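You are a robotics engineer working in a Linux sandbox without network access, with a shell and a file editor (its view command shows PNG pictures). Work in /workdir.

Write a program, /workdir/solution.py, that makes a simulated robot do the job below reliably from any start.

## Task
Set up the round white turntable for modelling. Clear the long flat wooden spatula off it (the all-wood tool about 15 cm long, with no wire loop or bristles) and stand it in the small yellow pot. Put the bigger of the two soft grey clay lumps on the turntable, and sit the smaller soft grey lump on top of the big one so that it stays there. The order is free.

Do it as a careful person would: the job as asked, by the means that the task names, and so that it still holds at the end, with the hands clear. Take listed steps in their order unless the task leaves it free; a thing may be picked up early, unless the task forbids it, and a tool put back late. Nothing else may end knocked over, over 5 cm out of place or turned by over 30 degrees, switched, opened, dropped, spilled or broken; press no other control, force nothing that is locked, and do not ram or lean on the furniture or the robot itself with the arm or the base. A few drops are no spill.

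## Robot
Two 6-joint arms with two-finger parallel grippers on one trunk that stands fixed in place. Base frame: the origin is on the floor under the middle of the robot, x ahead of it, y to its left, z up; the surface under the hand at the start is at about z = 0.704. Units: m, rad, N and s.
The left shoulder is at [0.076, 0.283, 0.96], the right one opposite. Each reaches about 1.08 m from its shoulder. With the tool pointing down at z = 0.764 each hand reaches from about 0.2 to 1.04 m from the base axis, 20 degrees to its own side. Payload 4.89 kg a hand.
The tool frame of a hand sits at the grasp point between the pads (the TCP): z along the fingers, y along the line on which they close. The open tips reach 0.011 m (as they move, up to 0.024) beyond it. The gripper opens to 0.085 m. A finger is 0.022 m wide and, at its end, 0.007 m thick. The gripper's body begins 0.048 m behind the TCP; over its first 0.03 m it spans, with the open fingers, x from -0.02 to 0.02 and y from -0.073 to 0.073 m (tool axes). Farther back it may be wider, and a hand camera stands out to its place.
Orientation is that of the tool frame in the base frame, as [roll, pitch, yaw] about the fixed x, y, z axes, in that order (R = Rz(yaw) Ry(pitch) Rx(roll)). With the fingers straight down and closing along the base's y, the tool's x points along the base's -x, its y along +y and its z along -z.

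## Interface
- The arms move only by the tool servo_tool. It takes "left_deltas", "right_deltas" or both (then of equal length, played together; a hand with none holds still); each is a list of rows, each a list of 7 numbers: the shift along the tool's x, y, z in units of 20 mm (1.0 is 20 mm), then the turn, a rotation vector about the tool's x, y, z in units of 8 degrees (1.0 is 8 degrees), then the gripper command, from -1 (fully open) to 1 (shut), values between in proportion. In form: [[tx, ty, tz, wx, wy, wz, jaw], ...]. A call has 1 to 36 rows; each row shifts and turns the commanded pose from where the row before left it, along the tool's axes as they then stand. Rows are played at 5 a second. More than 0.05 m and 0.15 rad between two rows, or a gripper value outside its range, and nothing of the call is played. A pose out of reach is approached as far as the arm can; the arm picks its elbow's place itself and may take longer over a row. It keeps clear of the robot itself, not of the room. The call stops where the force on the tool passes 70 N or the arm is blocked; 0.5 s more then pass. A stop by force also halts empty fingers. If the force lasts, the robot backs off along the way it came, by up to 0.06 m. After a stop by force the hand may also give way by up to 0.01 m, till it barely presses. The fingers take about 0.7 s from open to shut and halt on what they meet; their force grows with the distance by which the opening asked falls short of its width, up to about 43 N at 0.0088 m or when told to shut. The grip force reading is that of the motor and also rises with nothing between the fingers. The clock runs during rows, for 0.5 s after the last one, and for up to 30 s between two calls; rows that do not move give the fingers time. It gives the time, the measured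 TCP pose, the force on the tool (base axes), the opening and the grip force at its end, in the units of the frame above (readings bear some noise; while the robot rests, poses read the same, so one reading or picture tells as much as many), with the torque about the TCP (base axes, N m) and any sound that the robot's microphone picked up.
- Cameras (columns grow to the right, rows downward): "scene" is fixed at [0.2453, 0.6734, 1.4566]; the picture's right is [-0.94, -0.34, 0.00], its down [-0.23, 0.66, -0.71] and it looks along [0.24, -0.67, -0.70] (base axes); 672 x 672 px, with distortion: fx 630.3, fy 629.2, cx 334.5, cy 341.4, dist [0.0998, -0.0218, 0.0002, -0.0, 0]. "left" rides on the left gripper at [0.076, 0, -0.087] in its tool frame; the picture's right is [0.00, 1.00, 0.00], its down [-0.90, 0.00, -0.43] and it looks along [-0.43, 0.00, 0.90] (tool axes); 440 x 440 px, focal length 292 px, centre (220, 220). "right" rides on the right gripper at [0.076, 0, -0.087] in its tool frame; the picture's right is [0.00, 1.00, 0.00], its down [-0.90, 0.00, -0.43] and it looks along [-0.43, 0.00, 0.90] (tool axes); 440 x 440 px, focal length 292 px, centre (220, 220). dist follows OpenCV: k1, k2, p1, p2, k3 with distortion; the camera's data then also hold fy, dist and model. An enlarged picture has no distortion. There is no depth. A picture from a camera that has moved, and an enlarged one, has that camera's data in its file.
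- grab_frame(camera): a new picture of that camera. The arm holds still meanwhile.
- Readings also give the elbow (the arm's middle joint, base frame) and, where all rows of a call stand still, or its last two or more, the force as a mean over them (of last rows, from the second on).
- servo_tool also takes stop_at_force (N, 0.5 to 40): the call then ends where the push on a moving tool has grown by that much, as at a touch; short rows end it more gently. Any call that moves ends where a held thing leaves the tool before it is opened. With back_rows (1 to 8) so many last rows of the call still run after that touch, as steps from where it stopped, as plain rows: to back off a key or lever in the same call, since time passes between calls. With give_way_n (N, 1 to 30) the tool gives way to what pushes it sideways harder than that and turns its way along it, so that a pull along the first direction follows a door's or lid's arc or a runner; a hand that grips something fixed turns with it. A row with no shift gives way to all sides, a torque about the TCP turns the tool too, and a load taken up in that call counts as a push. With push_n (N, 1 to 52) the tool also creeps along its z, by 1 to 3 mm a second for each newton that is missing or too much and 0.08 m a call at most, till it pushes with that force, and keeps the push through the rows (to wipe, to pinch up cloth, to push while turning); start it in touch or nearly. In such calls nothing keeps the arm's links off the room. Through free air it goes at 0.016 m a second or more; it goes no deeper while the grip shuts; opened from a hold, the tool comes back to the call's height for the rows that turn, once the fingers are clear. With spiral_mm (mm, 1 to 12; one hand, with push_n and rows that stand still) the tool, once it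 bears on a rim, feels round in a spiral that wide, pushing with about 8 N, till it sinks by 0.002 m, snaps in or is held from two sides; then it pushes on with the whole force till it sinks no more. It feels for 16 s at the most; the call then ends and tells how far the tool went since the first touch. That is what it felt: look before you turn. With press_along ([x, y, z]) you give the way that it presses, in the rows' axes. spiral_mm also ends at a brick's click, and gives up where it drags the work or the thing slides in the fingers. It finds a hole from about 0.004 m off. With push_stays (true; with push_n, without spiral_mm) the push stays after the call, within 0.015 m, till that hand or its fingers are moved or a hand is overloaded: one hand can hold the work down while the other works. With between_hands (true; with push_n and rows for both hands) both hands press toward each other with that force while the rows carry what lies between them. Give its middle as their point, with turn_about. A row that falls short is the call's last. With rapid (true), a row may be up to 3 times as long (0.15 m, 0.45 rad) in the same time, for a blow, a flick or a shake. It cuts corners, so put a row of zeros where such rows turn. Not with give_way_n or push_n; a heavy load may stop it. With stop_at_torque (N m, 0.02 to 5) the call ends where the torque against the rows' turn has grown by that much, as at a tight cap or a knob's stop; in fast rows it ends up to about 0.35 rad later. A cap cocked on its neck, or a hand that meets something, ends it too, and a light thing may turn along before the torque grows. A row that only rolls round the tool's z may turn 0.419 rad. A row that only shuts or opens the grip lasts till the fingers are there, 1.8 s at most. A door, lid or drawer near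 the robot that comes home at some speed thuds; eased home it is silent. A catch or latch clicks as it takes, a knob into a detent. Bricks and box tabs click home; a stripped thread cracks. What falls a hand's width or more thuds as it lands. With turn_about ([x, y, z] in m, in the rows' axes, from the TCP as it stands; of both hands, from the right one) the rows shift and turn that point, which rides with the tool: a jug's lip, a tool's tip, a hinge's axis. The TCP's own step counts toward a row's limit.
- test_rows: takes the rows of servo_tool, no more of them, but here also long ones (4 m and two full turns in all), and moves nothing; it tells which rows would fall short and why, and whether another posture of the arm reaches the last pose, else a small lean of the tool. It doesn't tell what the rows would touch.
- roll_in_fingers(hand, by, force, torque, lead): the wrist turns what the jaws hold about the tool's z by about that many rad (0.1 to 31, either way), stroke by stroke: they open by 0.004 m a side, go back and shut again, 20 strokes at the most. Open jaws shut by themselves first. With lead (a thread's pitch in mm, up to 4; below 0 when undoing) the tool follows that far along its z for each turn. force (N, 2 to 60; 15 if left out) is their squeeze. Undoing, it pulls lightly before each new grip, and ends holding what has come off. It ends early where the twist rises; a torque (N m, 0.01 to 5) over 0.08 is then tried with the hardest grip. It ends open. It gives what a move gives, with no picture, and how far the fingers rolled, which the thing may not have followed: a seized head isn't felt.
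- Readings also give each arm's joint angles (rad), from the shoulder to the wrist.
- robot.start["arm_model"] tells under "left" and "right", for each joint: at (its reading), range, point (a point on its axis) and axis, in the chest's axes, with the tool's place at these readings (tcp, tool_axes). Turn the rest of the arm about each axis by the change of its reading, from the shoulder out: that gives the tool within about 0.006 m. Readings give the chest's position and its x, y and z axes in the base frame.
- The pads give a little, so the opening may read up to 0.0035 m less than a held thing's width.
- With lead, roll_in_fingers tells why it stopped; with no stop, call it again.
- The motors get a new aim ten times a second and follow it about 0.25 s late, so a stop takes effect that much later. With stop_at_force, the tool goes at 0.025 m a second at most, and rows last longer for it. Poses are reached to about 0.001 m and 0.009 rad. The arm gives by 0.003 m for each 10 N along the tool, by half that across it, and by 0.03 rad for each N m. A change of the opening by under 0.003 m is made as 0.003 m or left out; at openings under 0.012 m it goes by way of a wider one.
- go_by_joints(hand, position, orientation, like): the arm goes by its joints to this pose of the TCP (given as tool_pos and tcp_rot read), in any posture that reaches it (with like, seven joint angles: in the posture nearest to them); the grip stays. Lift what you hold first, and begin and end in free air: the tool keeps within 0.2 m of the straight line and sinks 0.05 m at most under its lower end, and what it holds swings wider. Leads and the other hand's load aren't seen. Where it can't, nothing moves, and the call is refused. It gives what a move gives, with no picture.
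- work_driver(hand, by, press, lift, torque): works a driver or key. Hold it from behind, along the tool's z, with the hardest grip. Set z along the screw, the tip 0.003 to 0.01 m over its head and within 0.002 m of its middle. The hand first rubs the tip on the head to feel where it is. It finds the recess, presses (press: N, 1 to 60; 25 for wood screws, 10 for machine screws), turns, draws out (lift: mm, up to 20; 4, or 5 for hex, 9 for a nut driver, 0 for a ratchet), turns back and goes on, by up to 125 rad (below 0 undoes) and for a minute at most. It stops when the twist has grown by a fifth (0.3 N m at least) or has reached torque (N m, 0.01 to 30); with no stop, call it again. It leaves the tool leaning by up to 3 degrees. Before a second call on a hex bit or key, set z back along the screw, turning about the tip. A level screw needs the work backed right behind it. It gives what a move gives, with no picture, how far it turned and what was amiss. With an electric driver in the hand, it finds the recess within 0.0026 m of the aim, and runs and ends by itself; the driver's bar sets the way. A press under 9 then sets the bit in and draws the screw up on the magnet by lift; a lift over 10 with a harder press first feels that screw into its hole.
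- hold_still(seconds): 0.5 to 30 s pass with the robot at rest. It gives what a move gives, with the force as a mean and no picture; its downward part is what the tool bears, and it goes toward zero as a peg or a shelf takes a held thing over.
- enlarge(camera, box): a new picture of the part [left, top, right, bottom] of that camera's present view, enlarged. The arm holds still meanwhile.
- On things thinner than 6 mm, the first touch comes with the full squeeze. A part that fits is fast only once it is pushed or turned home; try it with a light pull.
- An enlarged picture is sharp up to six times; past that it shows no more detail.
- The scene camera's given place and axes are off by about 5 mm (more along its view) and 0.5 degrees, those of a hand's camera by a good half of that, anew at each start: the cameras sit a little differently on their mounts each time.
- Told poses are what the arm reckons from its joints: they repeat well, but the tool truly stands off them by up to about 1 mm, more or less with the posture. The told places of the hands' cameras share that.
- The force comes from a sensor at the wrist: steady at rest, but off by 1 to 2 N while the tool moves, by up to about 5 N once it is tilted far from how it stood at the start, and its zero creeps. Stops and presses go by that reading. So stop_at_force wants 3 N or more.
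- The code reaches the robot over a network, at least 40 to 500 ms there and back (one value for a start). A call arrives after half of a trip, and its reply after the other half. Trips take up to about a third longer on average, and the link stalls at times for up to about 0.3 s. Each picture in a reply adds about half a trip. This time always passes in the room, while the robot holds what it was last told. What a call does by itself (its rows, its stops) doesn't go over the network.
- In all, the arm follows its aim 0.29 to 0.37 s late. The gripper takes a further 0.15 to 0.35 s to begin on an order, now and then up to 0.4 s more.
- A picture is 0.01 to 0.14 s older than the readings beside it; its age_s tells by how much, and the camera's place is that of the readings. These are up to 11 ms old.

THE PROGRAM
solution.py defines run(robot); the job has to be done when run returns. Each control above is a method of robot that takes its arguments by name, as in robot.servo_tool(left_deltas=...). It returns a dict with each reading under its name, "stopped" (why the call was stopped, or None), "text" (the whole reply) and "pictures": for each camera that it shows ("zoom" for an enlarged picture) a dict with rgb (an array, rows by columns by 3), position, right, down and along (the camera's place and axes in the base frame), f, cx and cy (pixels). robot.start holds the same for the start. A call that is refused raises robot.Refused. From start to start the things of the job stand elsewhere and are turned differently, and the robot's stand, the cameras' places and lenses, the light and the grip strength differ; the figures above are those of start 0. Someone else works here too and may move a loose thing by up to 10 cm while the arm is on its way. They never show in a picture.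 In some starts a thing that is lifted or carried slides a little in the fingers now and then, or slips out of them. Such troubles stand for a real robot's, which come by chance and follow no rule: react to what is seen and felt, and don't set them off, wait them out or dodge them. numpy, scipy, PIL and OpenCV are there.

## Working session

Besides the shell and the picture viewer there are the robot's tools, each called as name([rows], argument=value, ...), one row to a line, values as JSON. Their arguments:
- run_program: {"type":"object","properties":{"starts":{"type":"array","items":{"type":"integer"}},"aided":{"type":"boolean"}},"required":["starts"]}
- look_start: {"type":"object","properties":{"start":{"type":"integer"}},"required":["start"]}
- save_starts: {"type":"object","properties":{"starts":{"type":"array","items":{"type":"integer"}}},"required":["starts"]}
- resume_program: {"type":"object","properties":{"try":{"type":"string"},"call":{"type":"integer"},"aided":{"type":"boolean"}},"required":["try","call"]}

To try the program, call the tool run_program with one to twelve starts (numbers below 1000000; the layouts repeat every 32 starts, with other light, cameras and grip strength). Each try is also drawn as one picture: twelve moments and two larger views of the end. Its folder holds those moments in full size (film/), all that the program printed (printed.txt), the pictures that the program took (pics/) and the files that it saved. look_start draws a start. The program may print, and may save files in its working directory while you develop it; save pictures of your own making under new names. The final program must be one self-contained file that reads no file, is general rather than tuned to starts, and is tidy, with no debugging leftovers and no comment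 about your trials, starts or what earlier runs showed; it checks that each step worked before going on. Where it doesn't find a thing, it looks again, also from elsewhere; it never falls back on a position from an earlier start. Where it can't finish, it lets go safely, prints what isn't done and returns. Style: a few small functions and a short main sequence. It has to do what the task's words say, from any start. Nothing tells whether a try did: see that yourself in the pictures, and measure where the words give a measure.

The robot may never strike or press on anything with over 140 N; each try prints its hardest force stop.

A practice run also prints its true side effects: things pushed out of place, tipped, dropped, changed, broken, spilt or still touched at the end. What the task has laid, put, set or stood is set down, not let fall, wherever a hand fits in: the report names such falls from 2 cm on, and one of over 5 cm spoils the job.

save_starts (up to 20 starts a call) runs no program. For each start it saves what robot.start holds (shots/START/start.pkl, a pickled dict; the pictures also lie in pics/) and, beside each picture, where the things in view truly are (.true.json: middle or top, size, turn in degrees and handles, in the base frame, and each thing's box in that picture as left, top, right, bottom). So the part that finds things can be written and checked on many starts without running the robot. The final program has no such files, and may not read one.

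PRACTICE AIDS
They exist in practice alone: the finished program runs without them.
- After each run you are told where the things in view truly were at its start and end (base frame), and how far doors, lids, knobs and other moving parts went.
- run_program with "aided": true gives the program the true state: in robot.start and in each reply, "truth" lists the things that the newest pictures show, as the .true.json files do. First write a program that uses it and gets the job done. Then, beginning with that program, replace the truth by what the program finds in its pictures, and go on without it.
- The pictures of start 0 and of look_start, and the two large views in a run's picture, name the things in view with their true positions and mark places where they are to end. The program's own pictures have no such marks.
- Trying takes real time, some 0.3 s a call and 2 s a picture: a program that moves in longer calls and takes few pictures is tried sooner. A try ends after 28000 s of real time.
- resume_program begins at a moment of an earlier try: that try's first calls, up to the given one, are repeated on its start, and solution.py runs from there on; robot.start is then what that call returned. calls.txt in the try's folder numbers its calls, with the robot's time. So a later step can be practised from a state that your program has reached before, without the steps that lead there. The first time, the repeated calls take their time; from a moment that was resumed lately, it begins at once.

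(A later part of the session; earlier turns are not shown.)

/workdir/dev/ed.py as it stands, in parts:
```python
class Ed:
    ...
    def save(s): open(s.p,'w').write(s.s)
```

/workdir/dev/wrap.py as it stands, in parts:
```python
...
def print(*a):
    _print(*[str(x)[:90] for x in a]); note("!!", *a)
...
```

View /tmp/ends0.png

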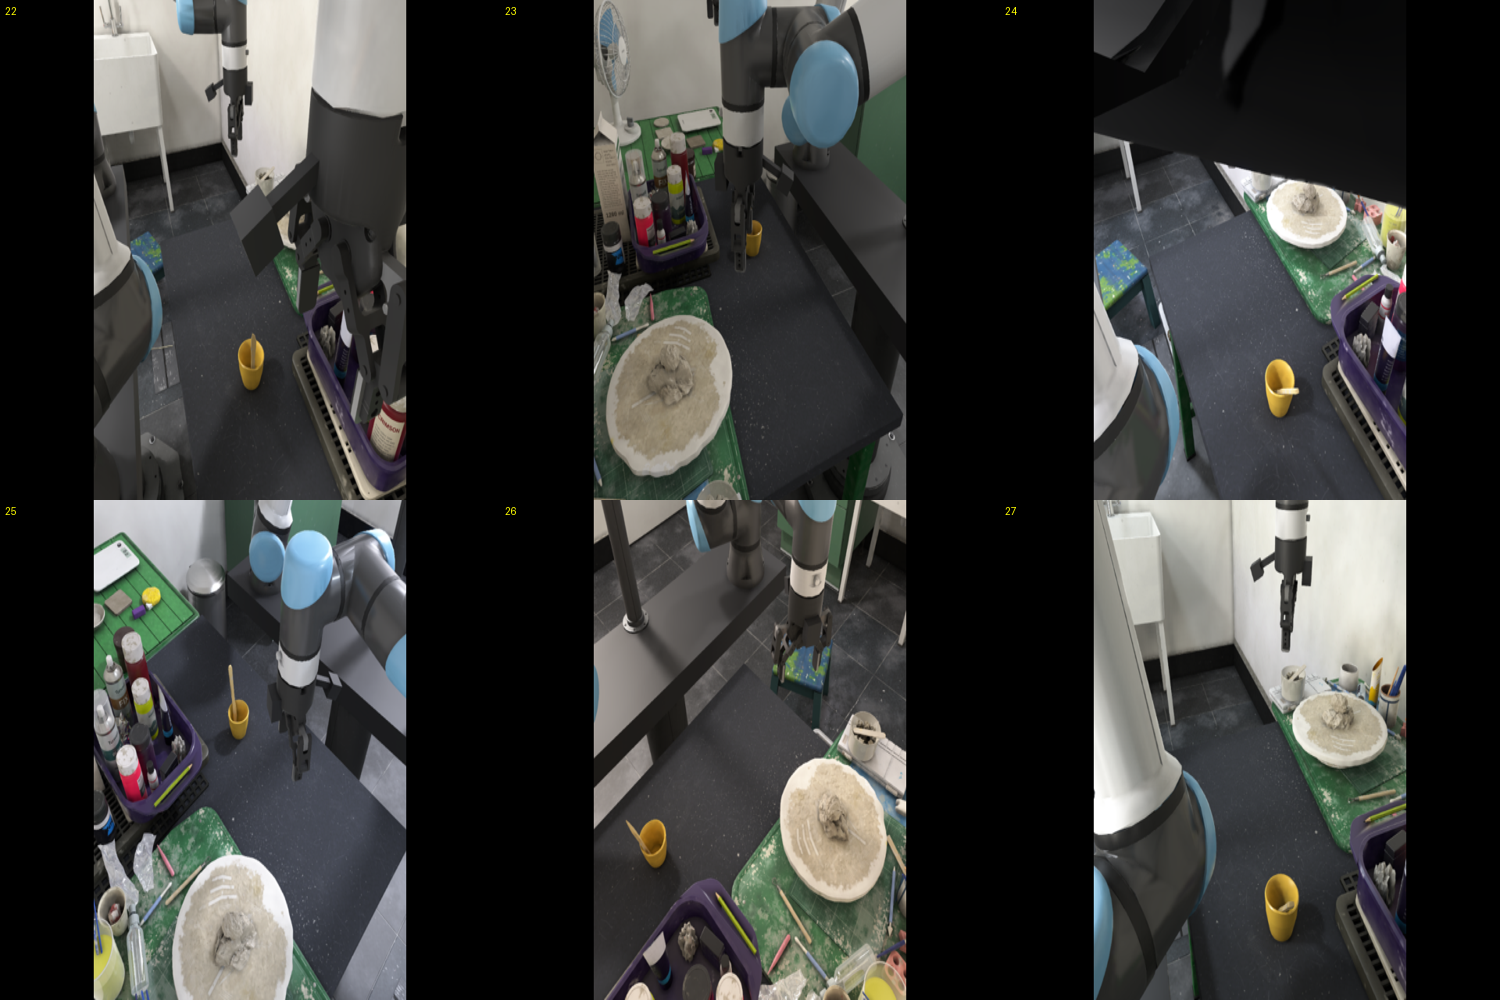

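View /tmp/ends1.png

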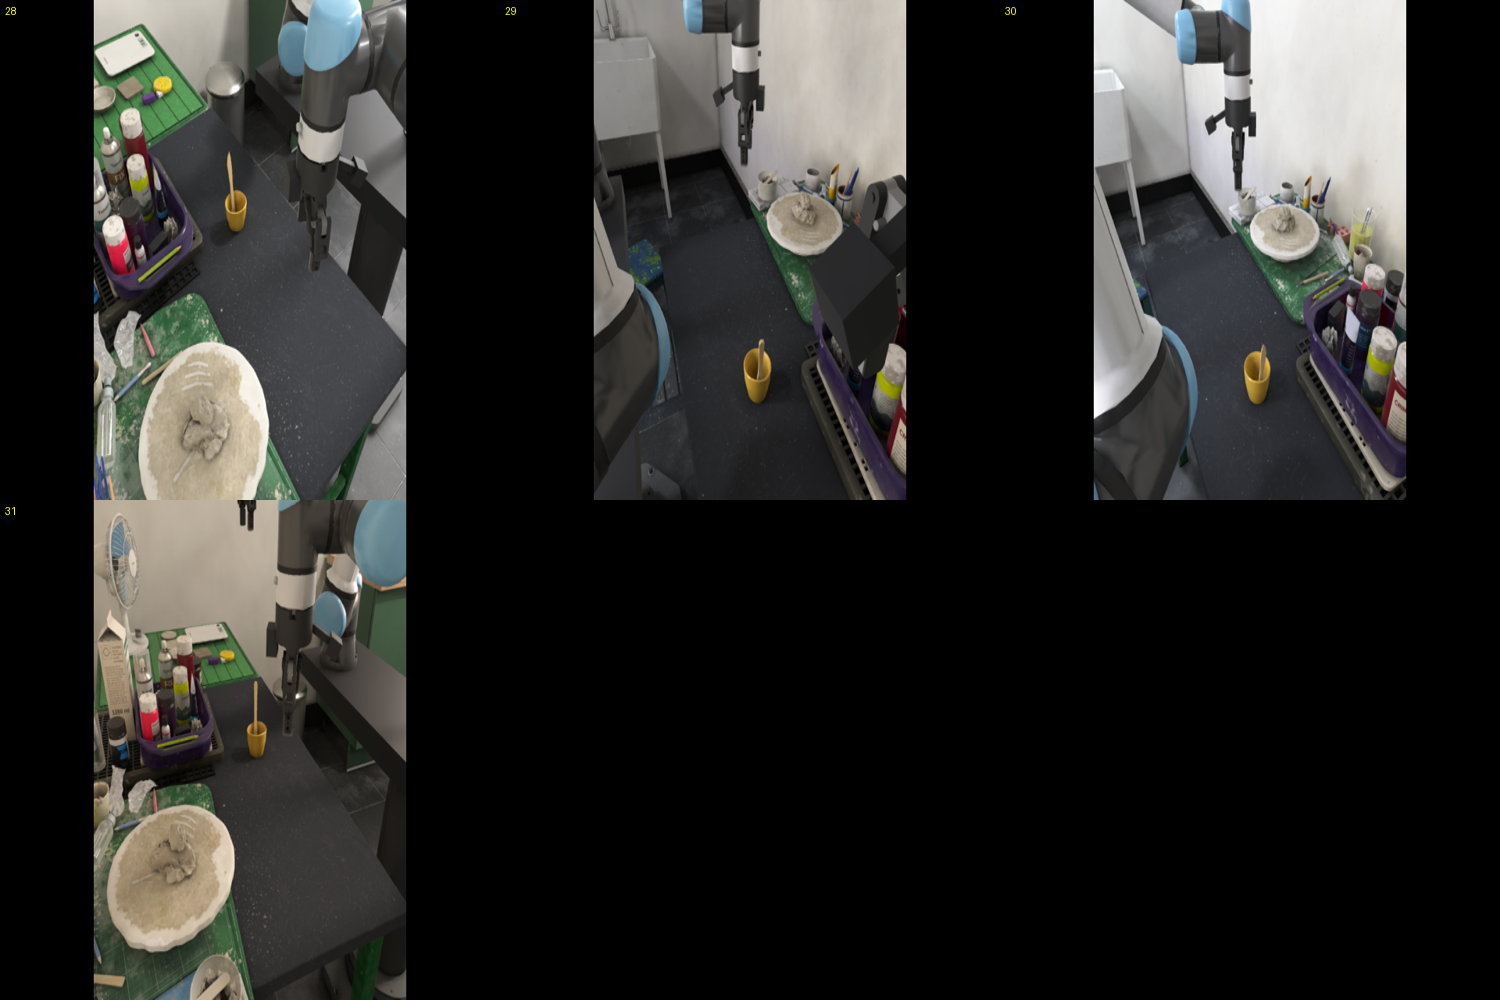

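```bash
cd /workdir && python3 - <<'E'
from PIL import Image, ImageDraw
import glob, json
M=Image.new('RGB',(5*300,4*300))
for i,s in enumerate(range(22,32)):
    fs=sorted(glob.glob(f'runs/024_start{s}/pics/*_left.png'))
    for r,f in enumerate((fs[-6],fs[-3])):
        im=Image.open(f).convert('RGB').crop((70,0,370,300))
        ImageDraw.Draw(im).text((5,5),f'{s} {f[-12:-9]}',fill=(255,255,0))
        M.paste(im,((i%5)*300,((i//5)*2+r)*300))
M.save('/tmp/lasts.png')
fs=sorted(glob.glob('runs/024_start30/pics/*_left.png'))
print([f[-12:-9] for f in fs])
M=Image.new('RGB',(5*300,3*300))
for i,f in enumerate(fs[6:21]):
    im=Image.open(f).convert('RGB').resize((300,300)); ImageDraw.Draw(im).text((5,5),f[-12:-9],fill=(255,255,0))
    M.paste(im,((i%5)*300,(i//5)*300))
M.save('/tmp/s30.png')
E
```

```text
['000', '005', '008', '012', '015', '020', '022', '024', '029', '031', '033', '037', '050', '053', '055', '059', '068', '070', '074', '086', '088', '090', '095', '097', '099', '103', '105', '107', '109', '130', '132', '135', '138', '140', '142', '146', '148', '150', '153', '157', '159', '161', '163', '177', '179', '182', '185', '187', '189', '193', '195', '197']
```

View /tmp/lasts.png

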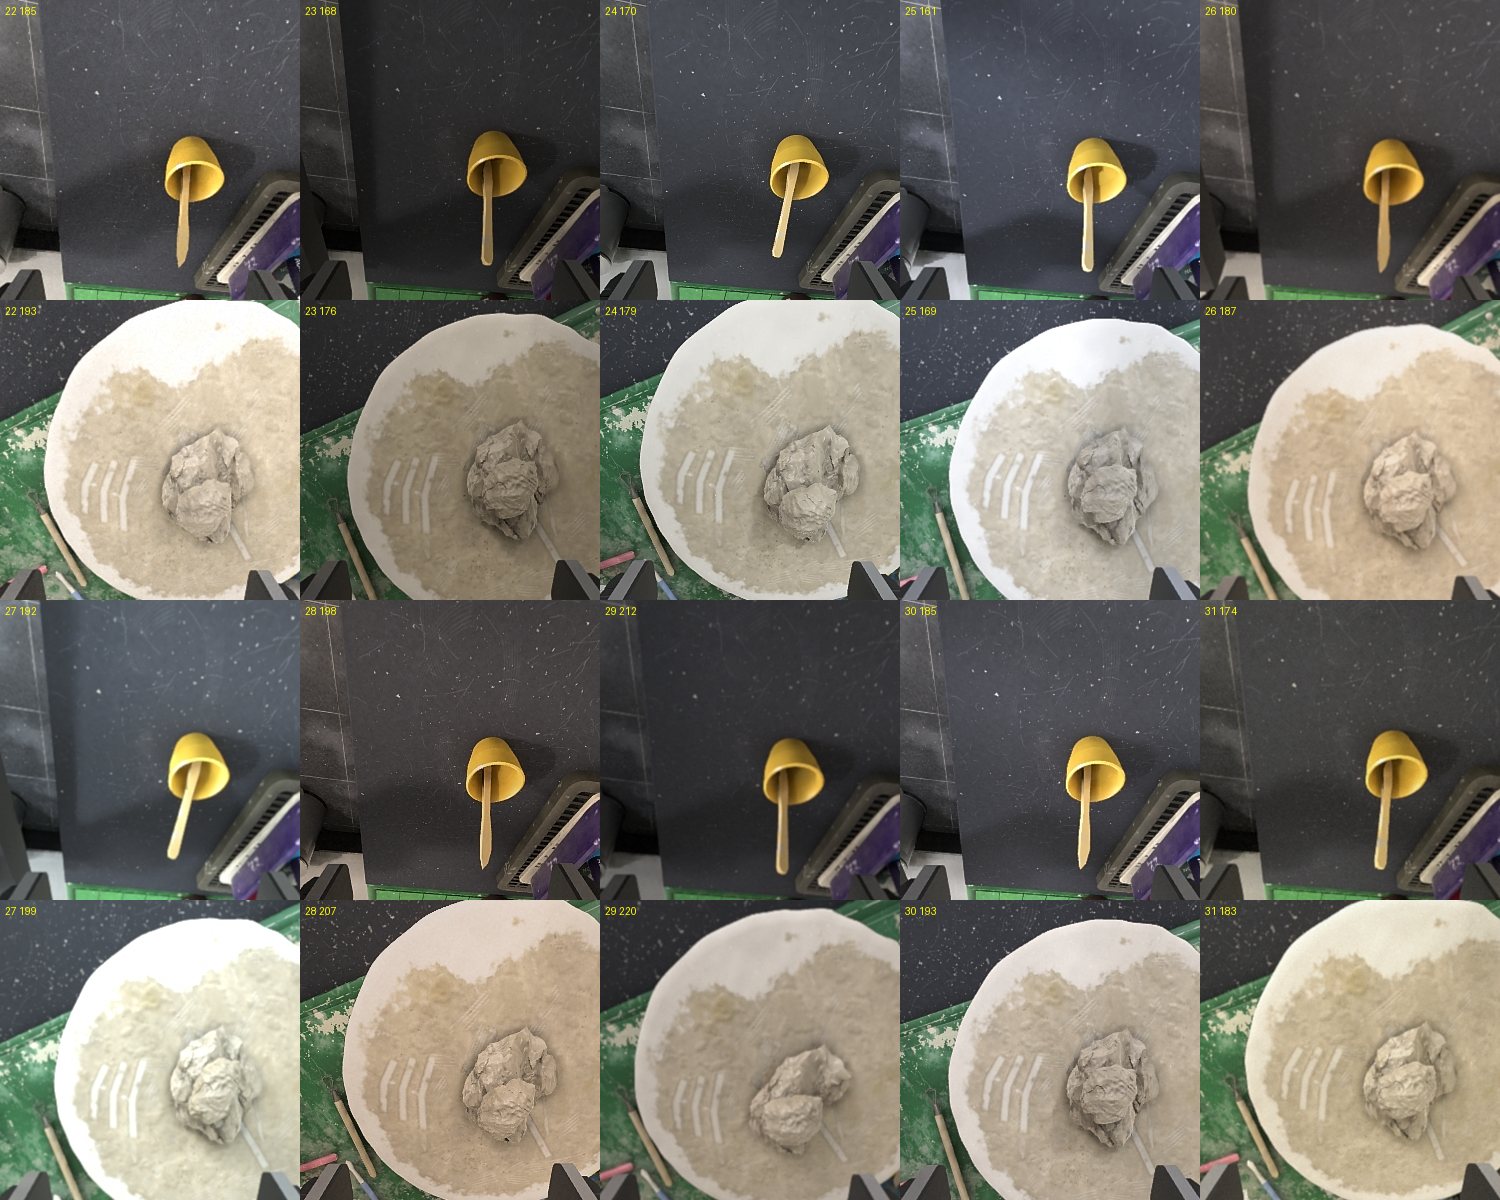

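View /tmp/s30.png

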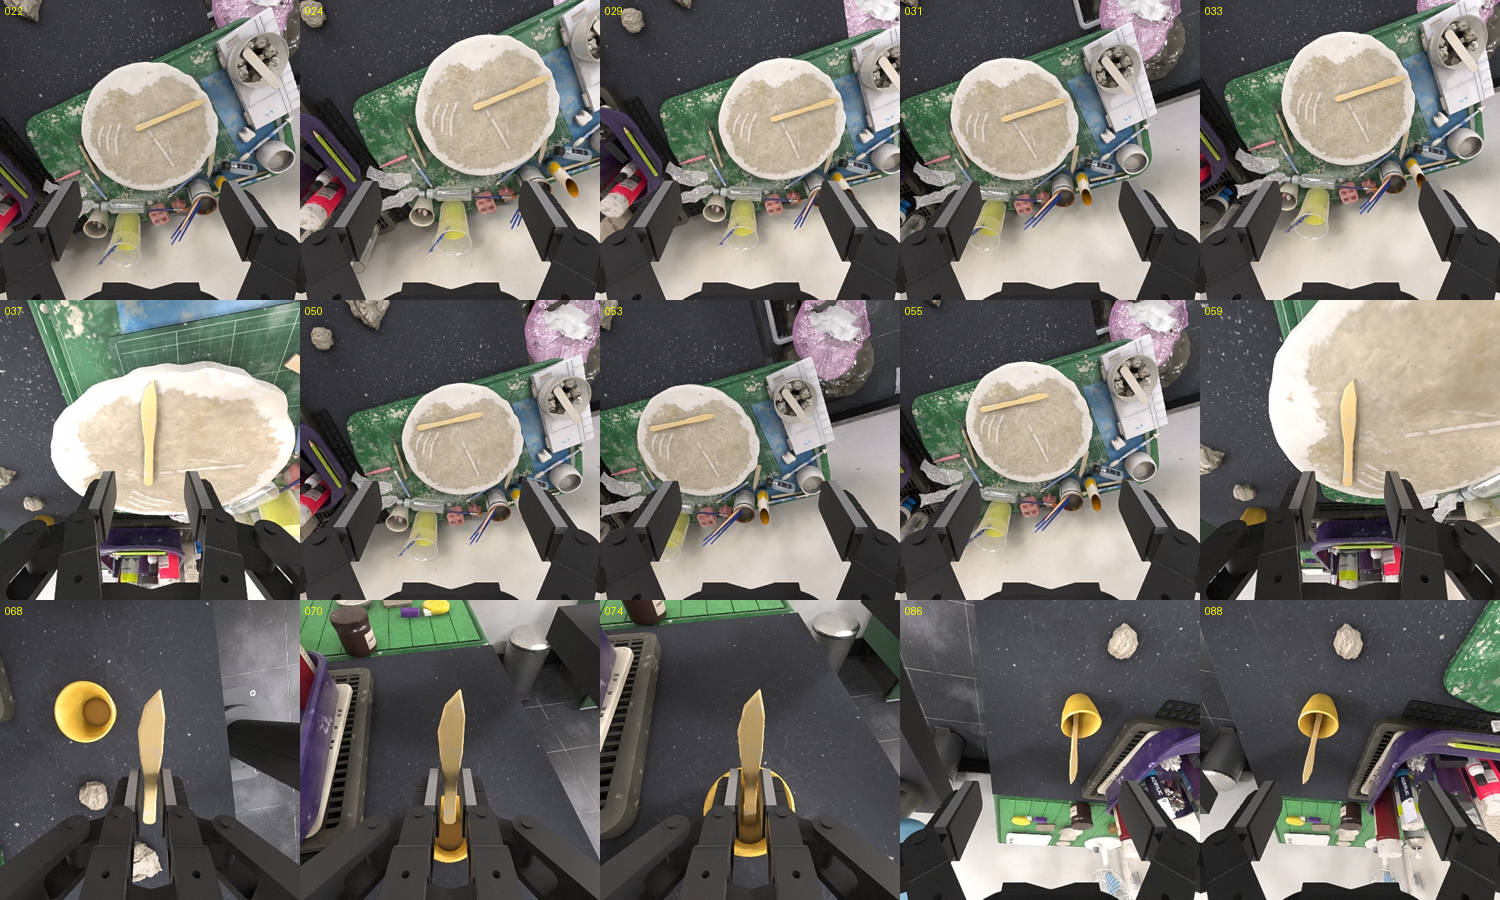

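```bash
cd /workdir && cmp solution.py runs/024_start31/solution.py && echo same_file && grep -n -i -E "DEV|truth|open\(|pickle|imwrite" solution.py; python3 - <<'E'
from PIL import Image, ImageDraw
import glob, json
for s in (27,28,29):
    fs=sorted(glob.glob(f'runs/024_start{s}/pics/*_left.png'))
    lo={27:len(fs)-28,28:8,29:18}[s]
    M=Image.new('RGB',(8*200,3*200))
    for i,f in enumerate(fs[lo:lo+24]):
        im=Image.open(f).convert('RGB').resize((200,200)); ImageDraw.Draw(im).text((5,5),f'{s} {f[-12:-9]}',fill=(255,255,0))
        M.paste(im,((i%8)*200,(i//8)*200))
    M.save(f'/tmp/slip{s}.png')
M=Image.new('RGB',(1600,1800))
for i,s in enumerate((27,28,29)): M.paste(Image.open(f'/tmp/slip{s}.png'),(0,600*i))
M.save('/tmp/slips.png')
E
```

```text
same_file
```

View /tmp/slips.png

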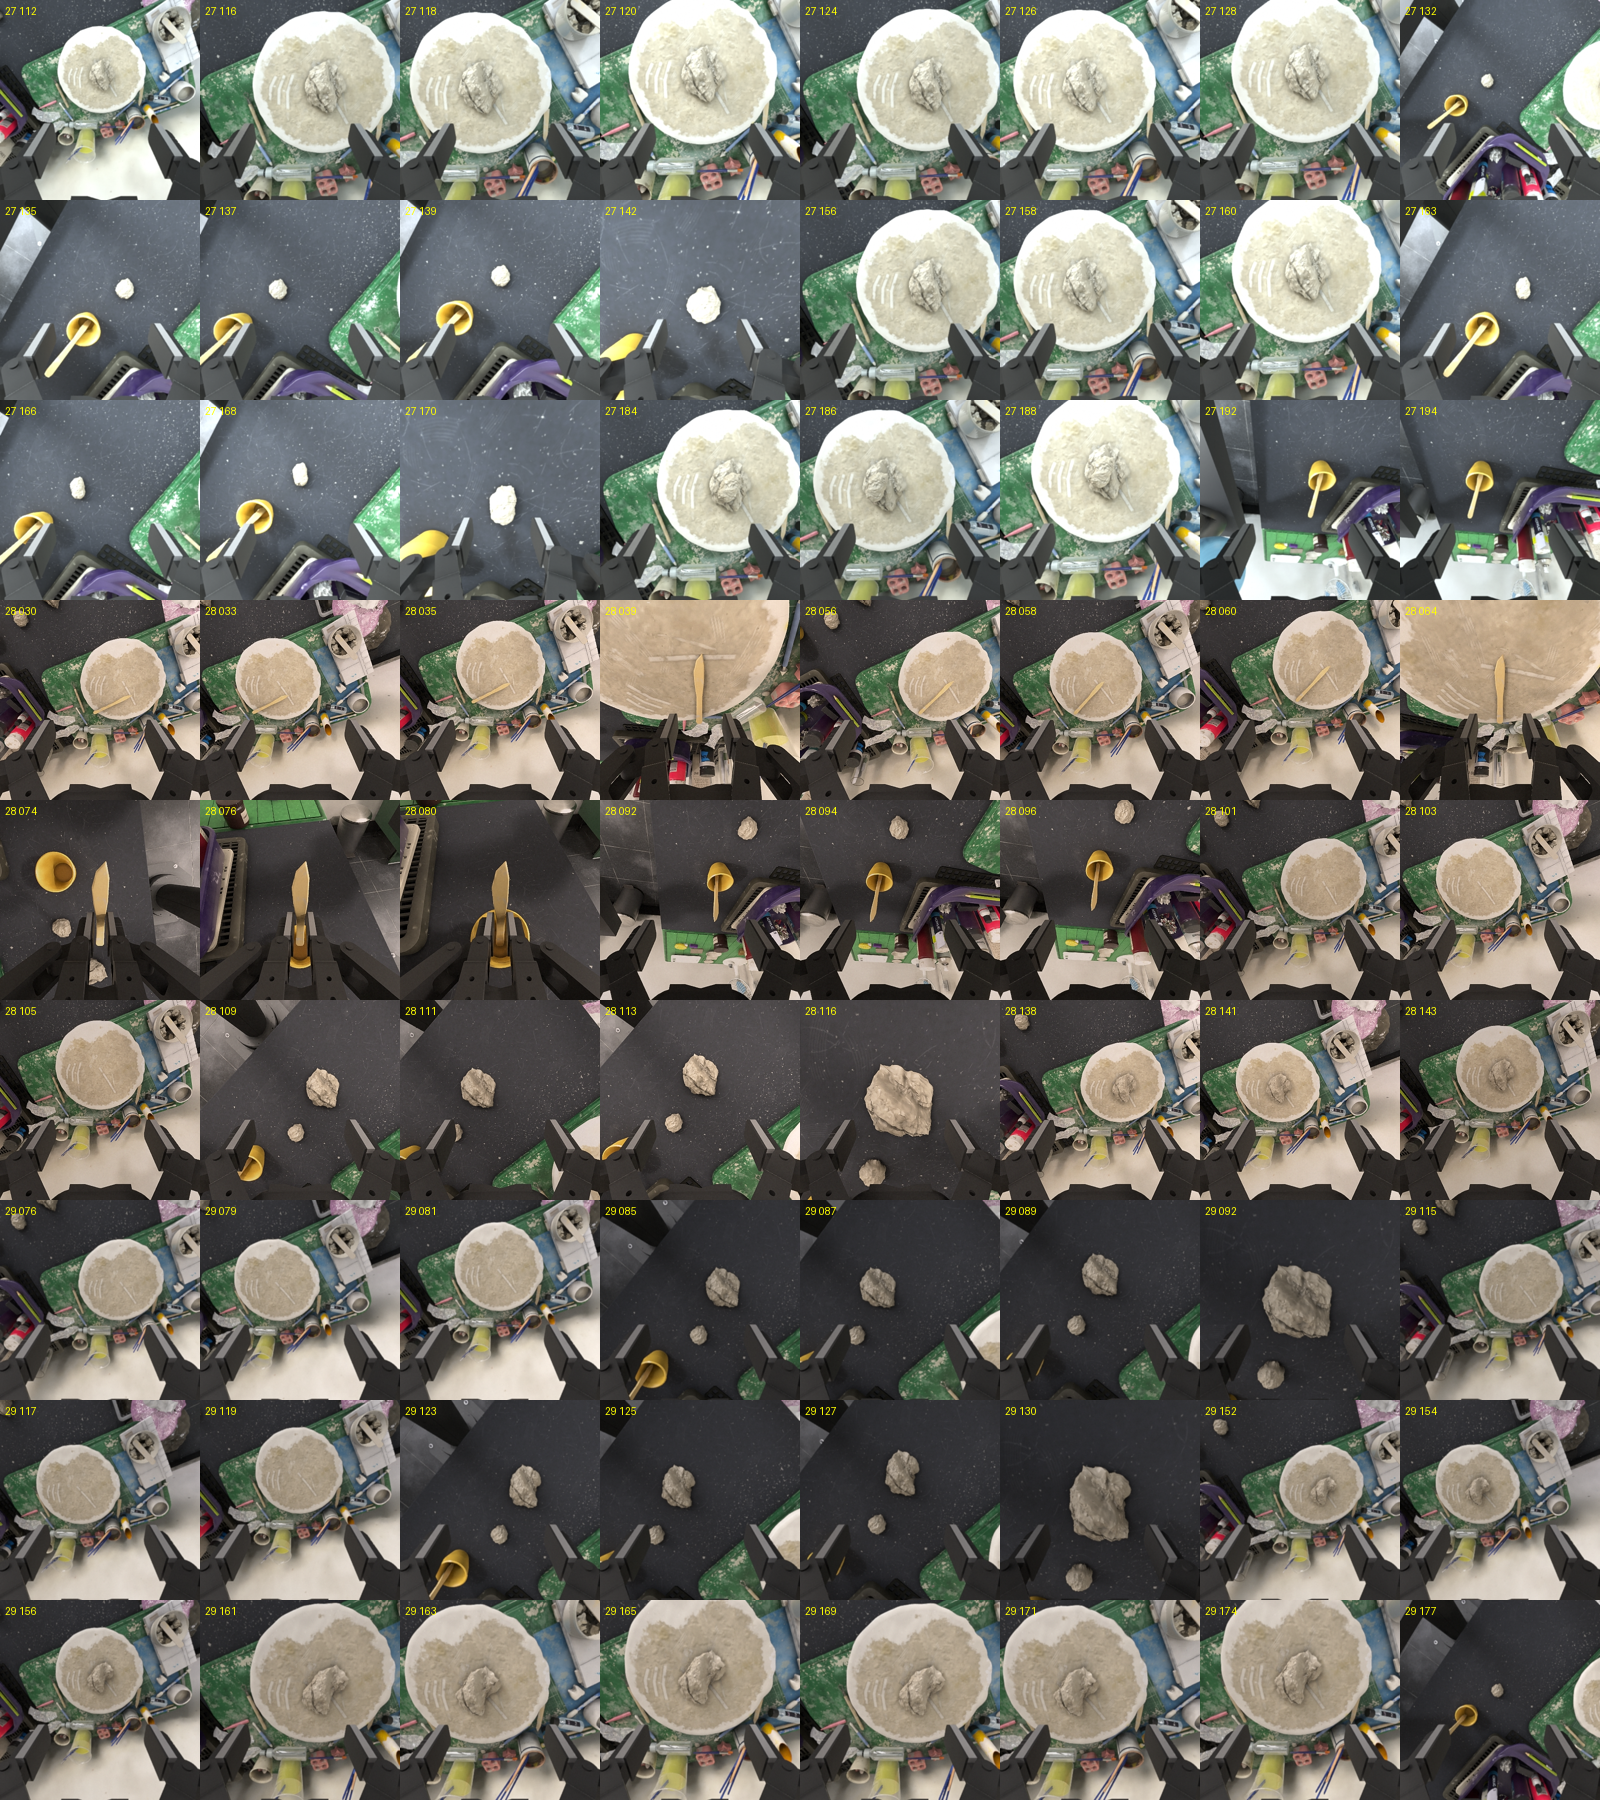

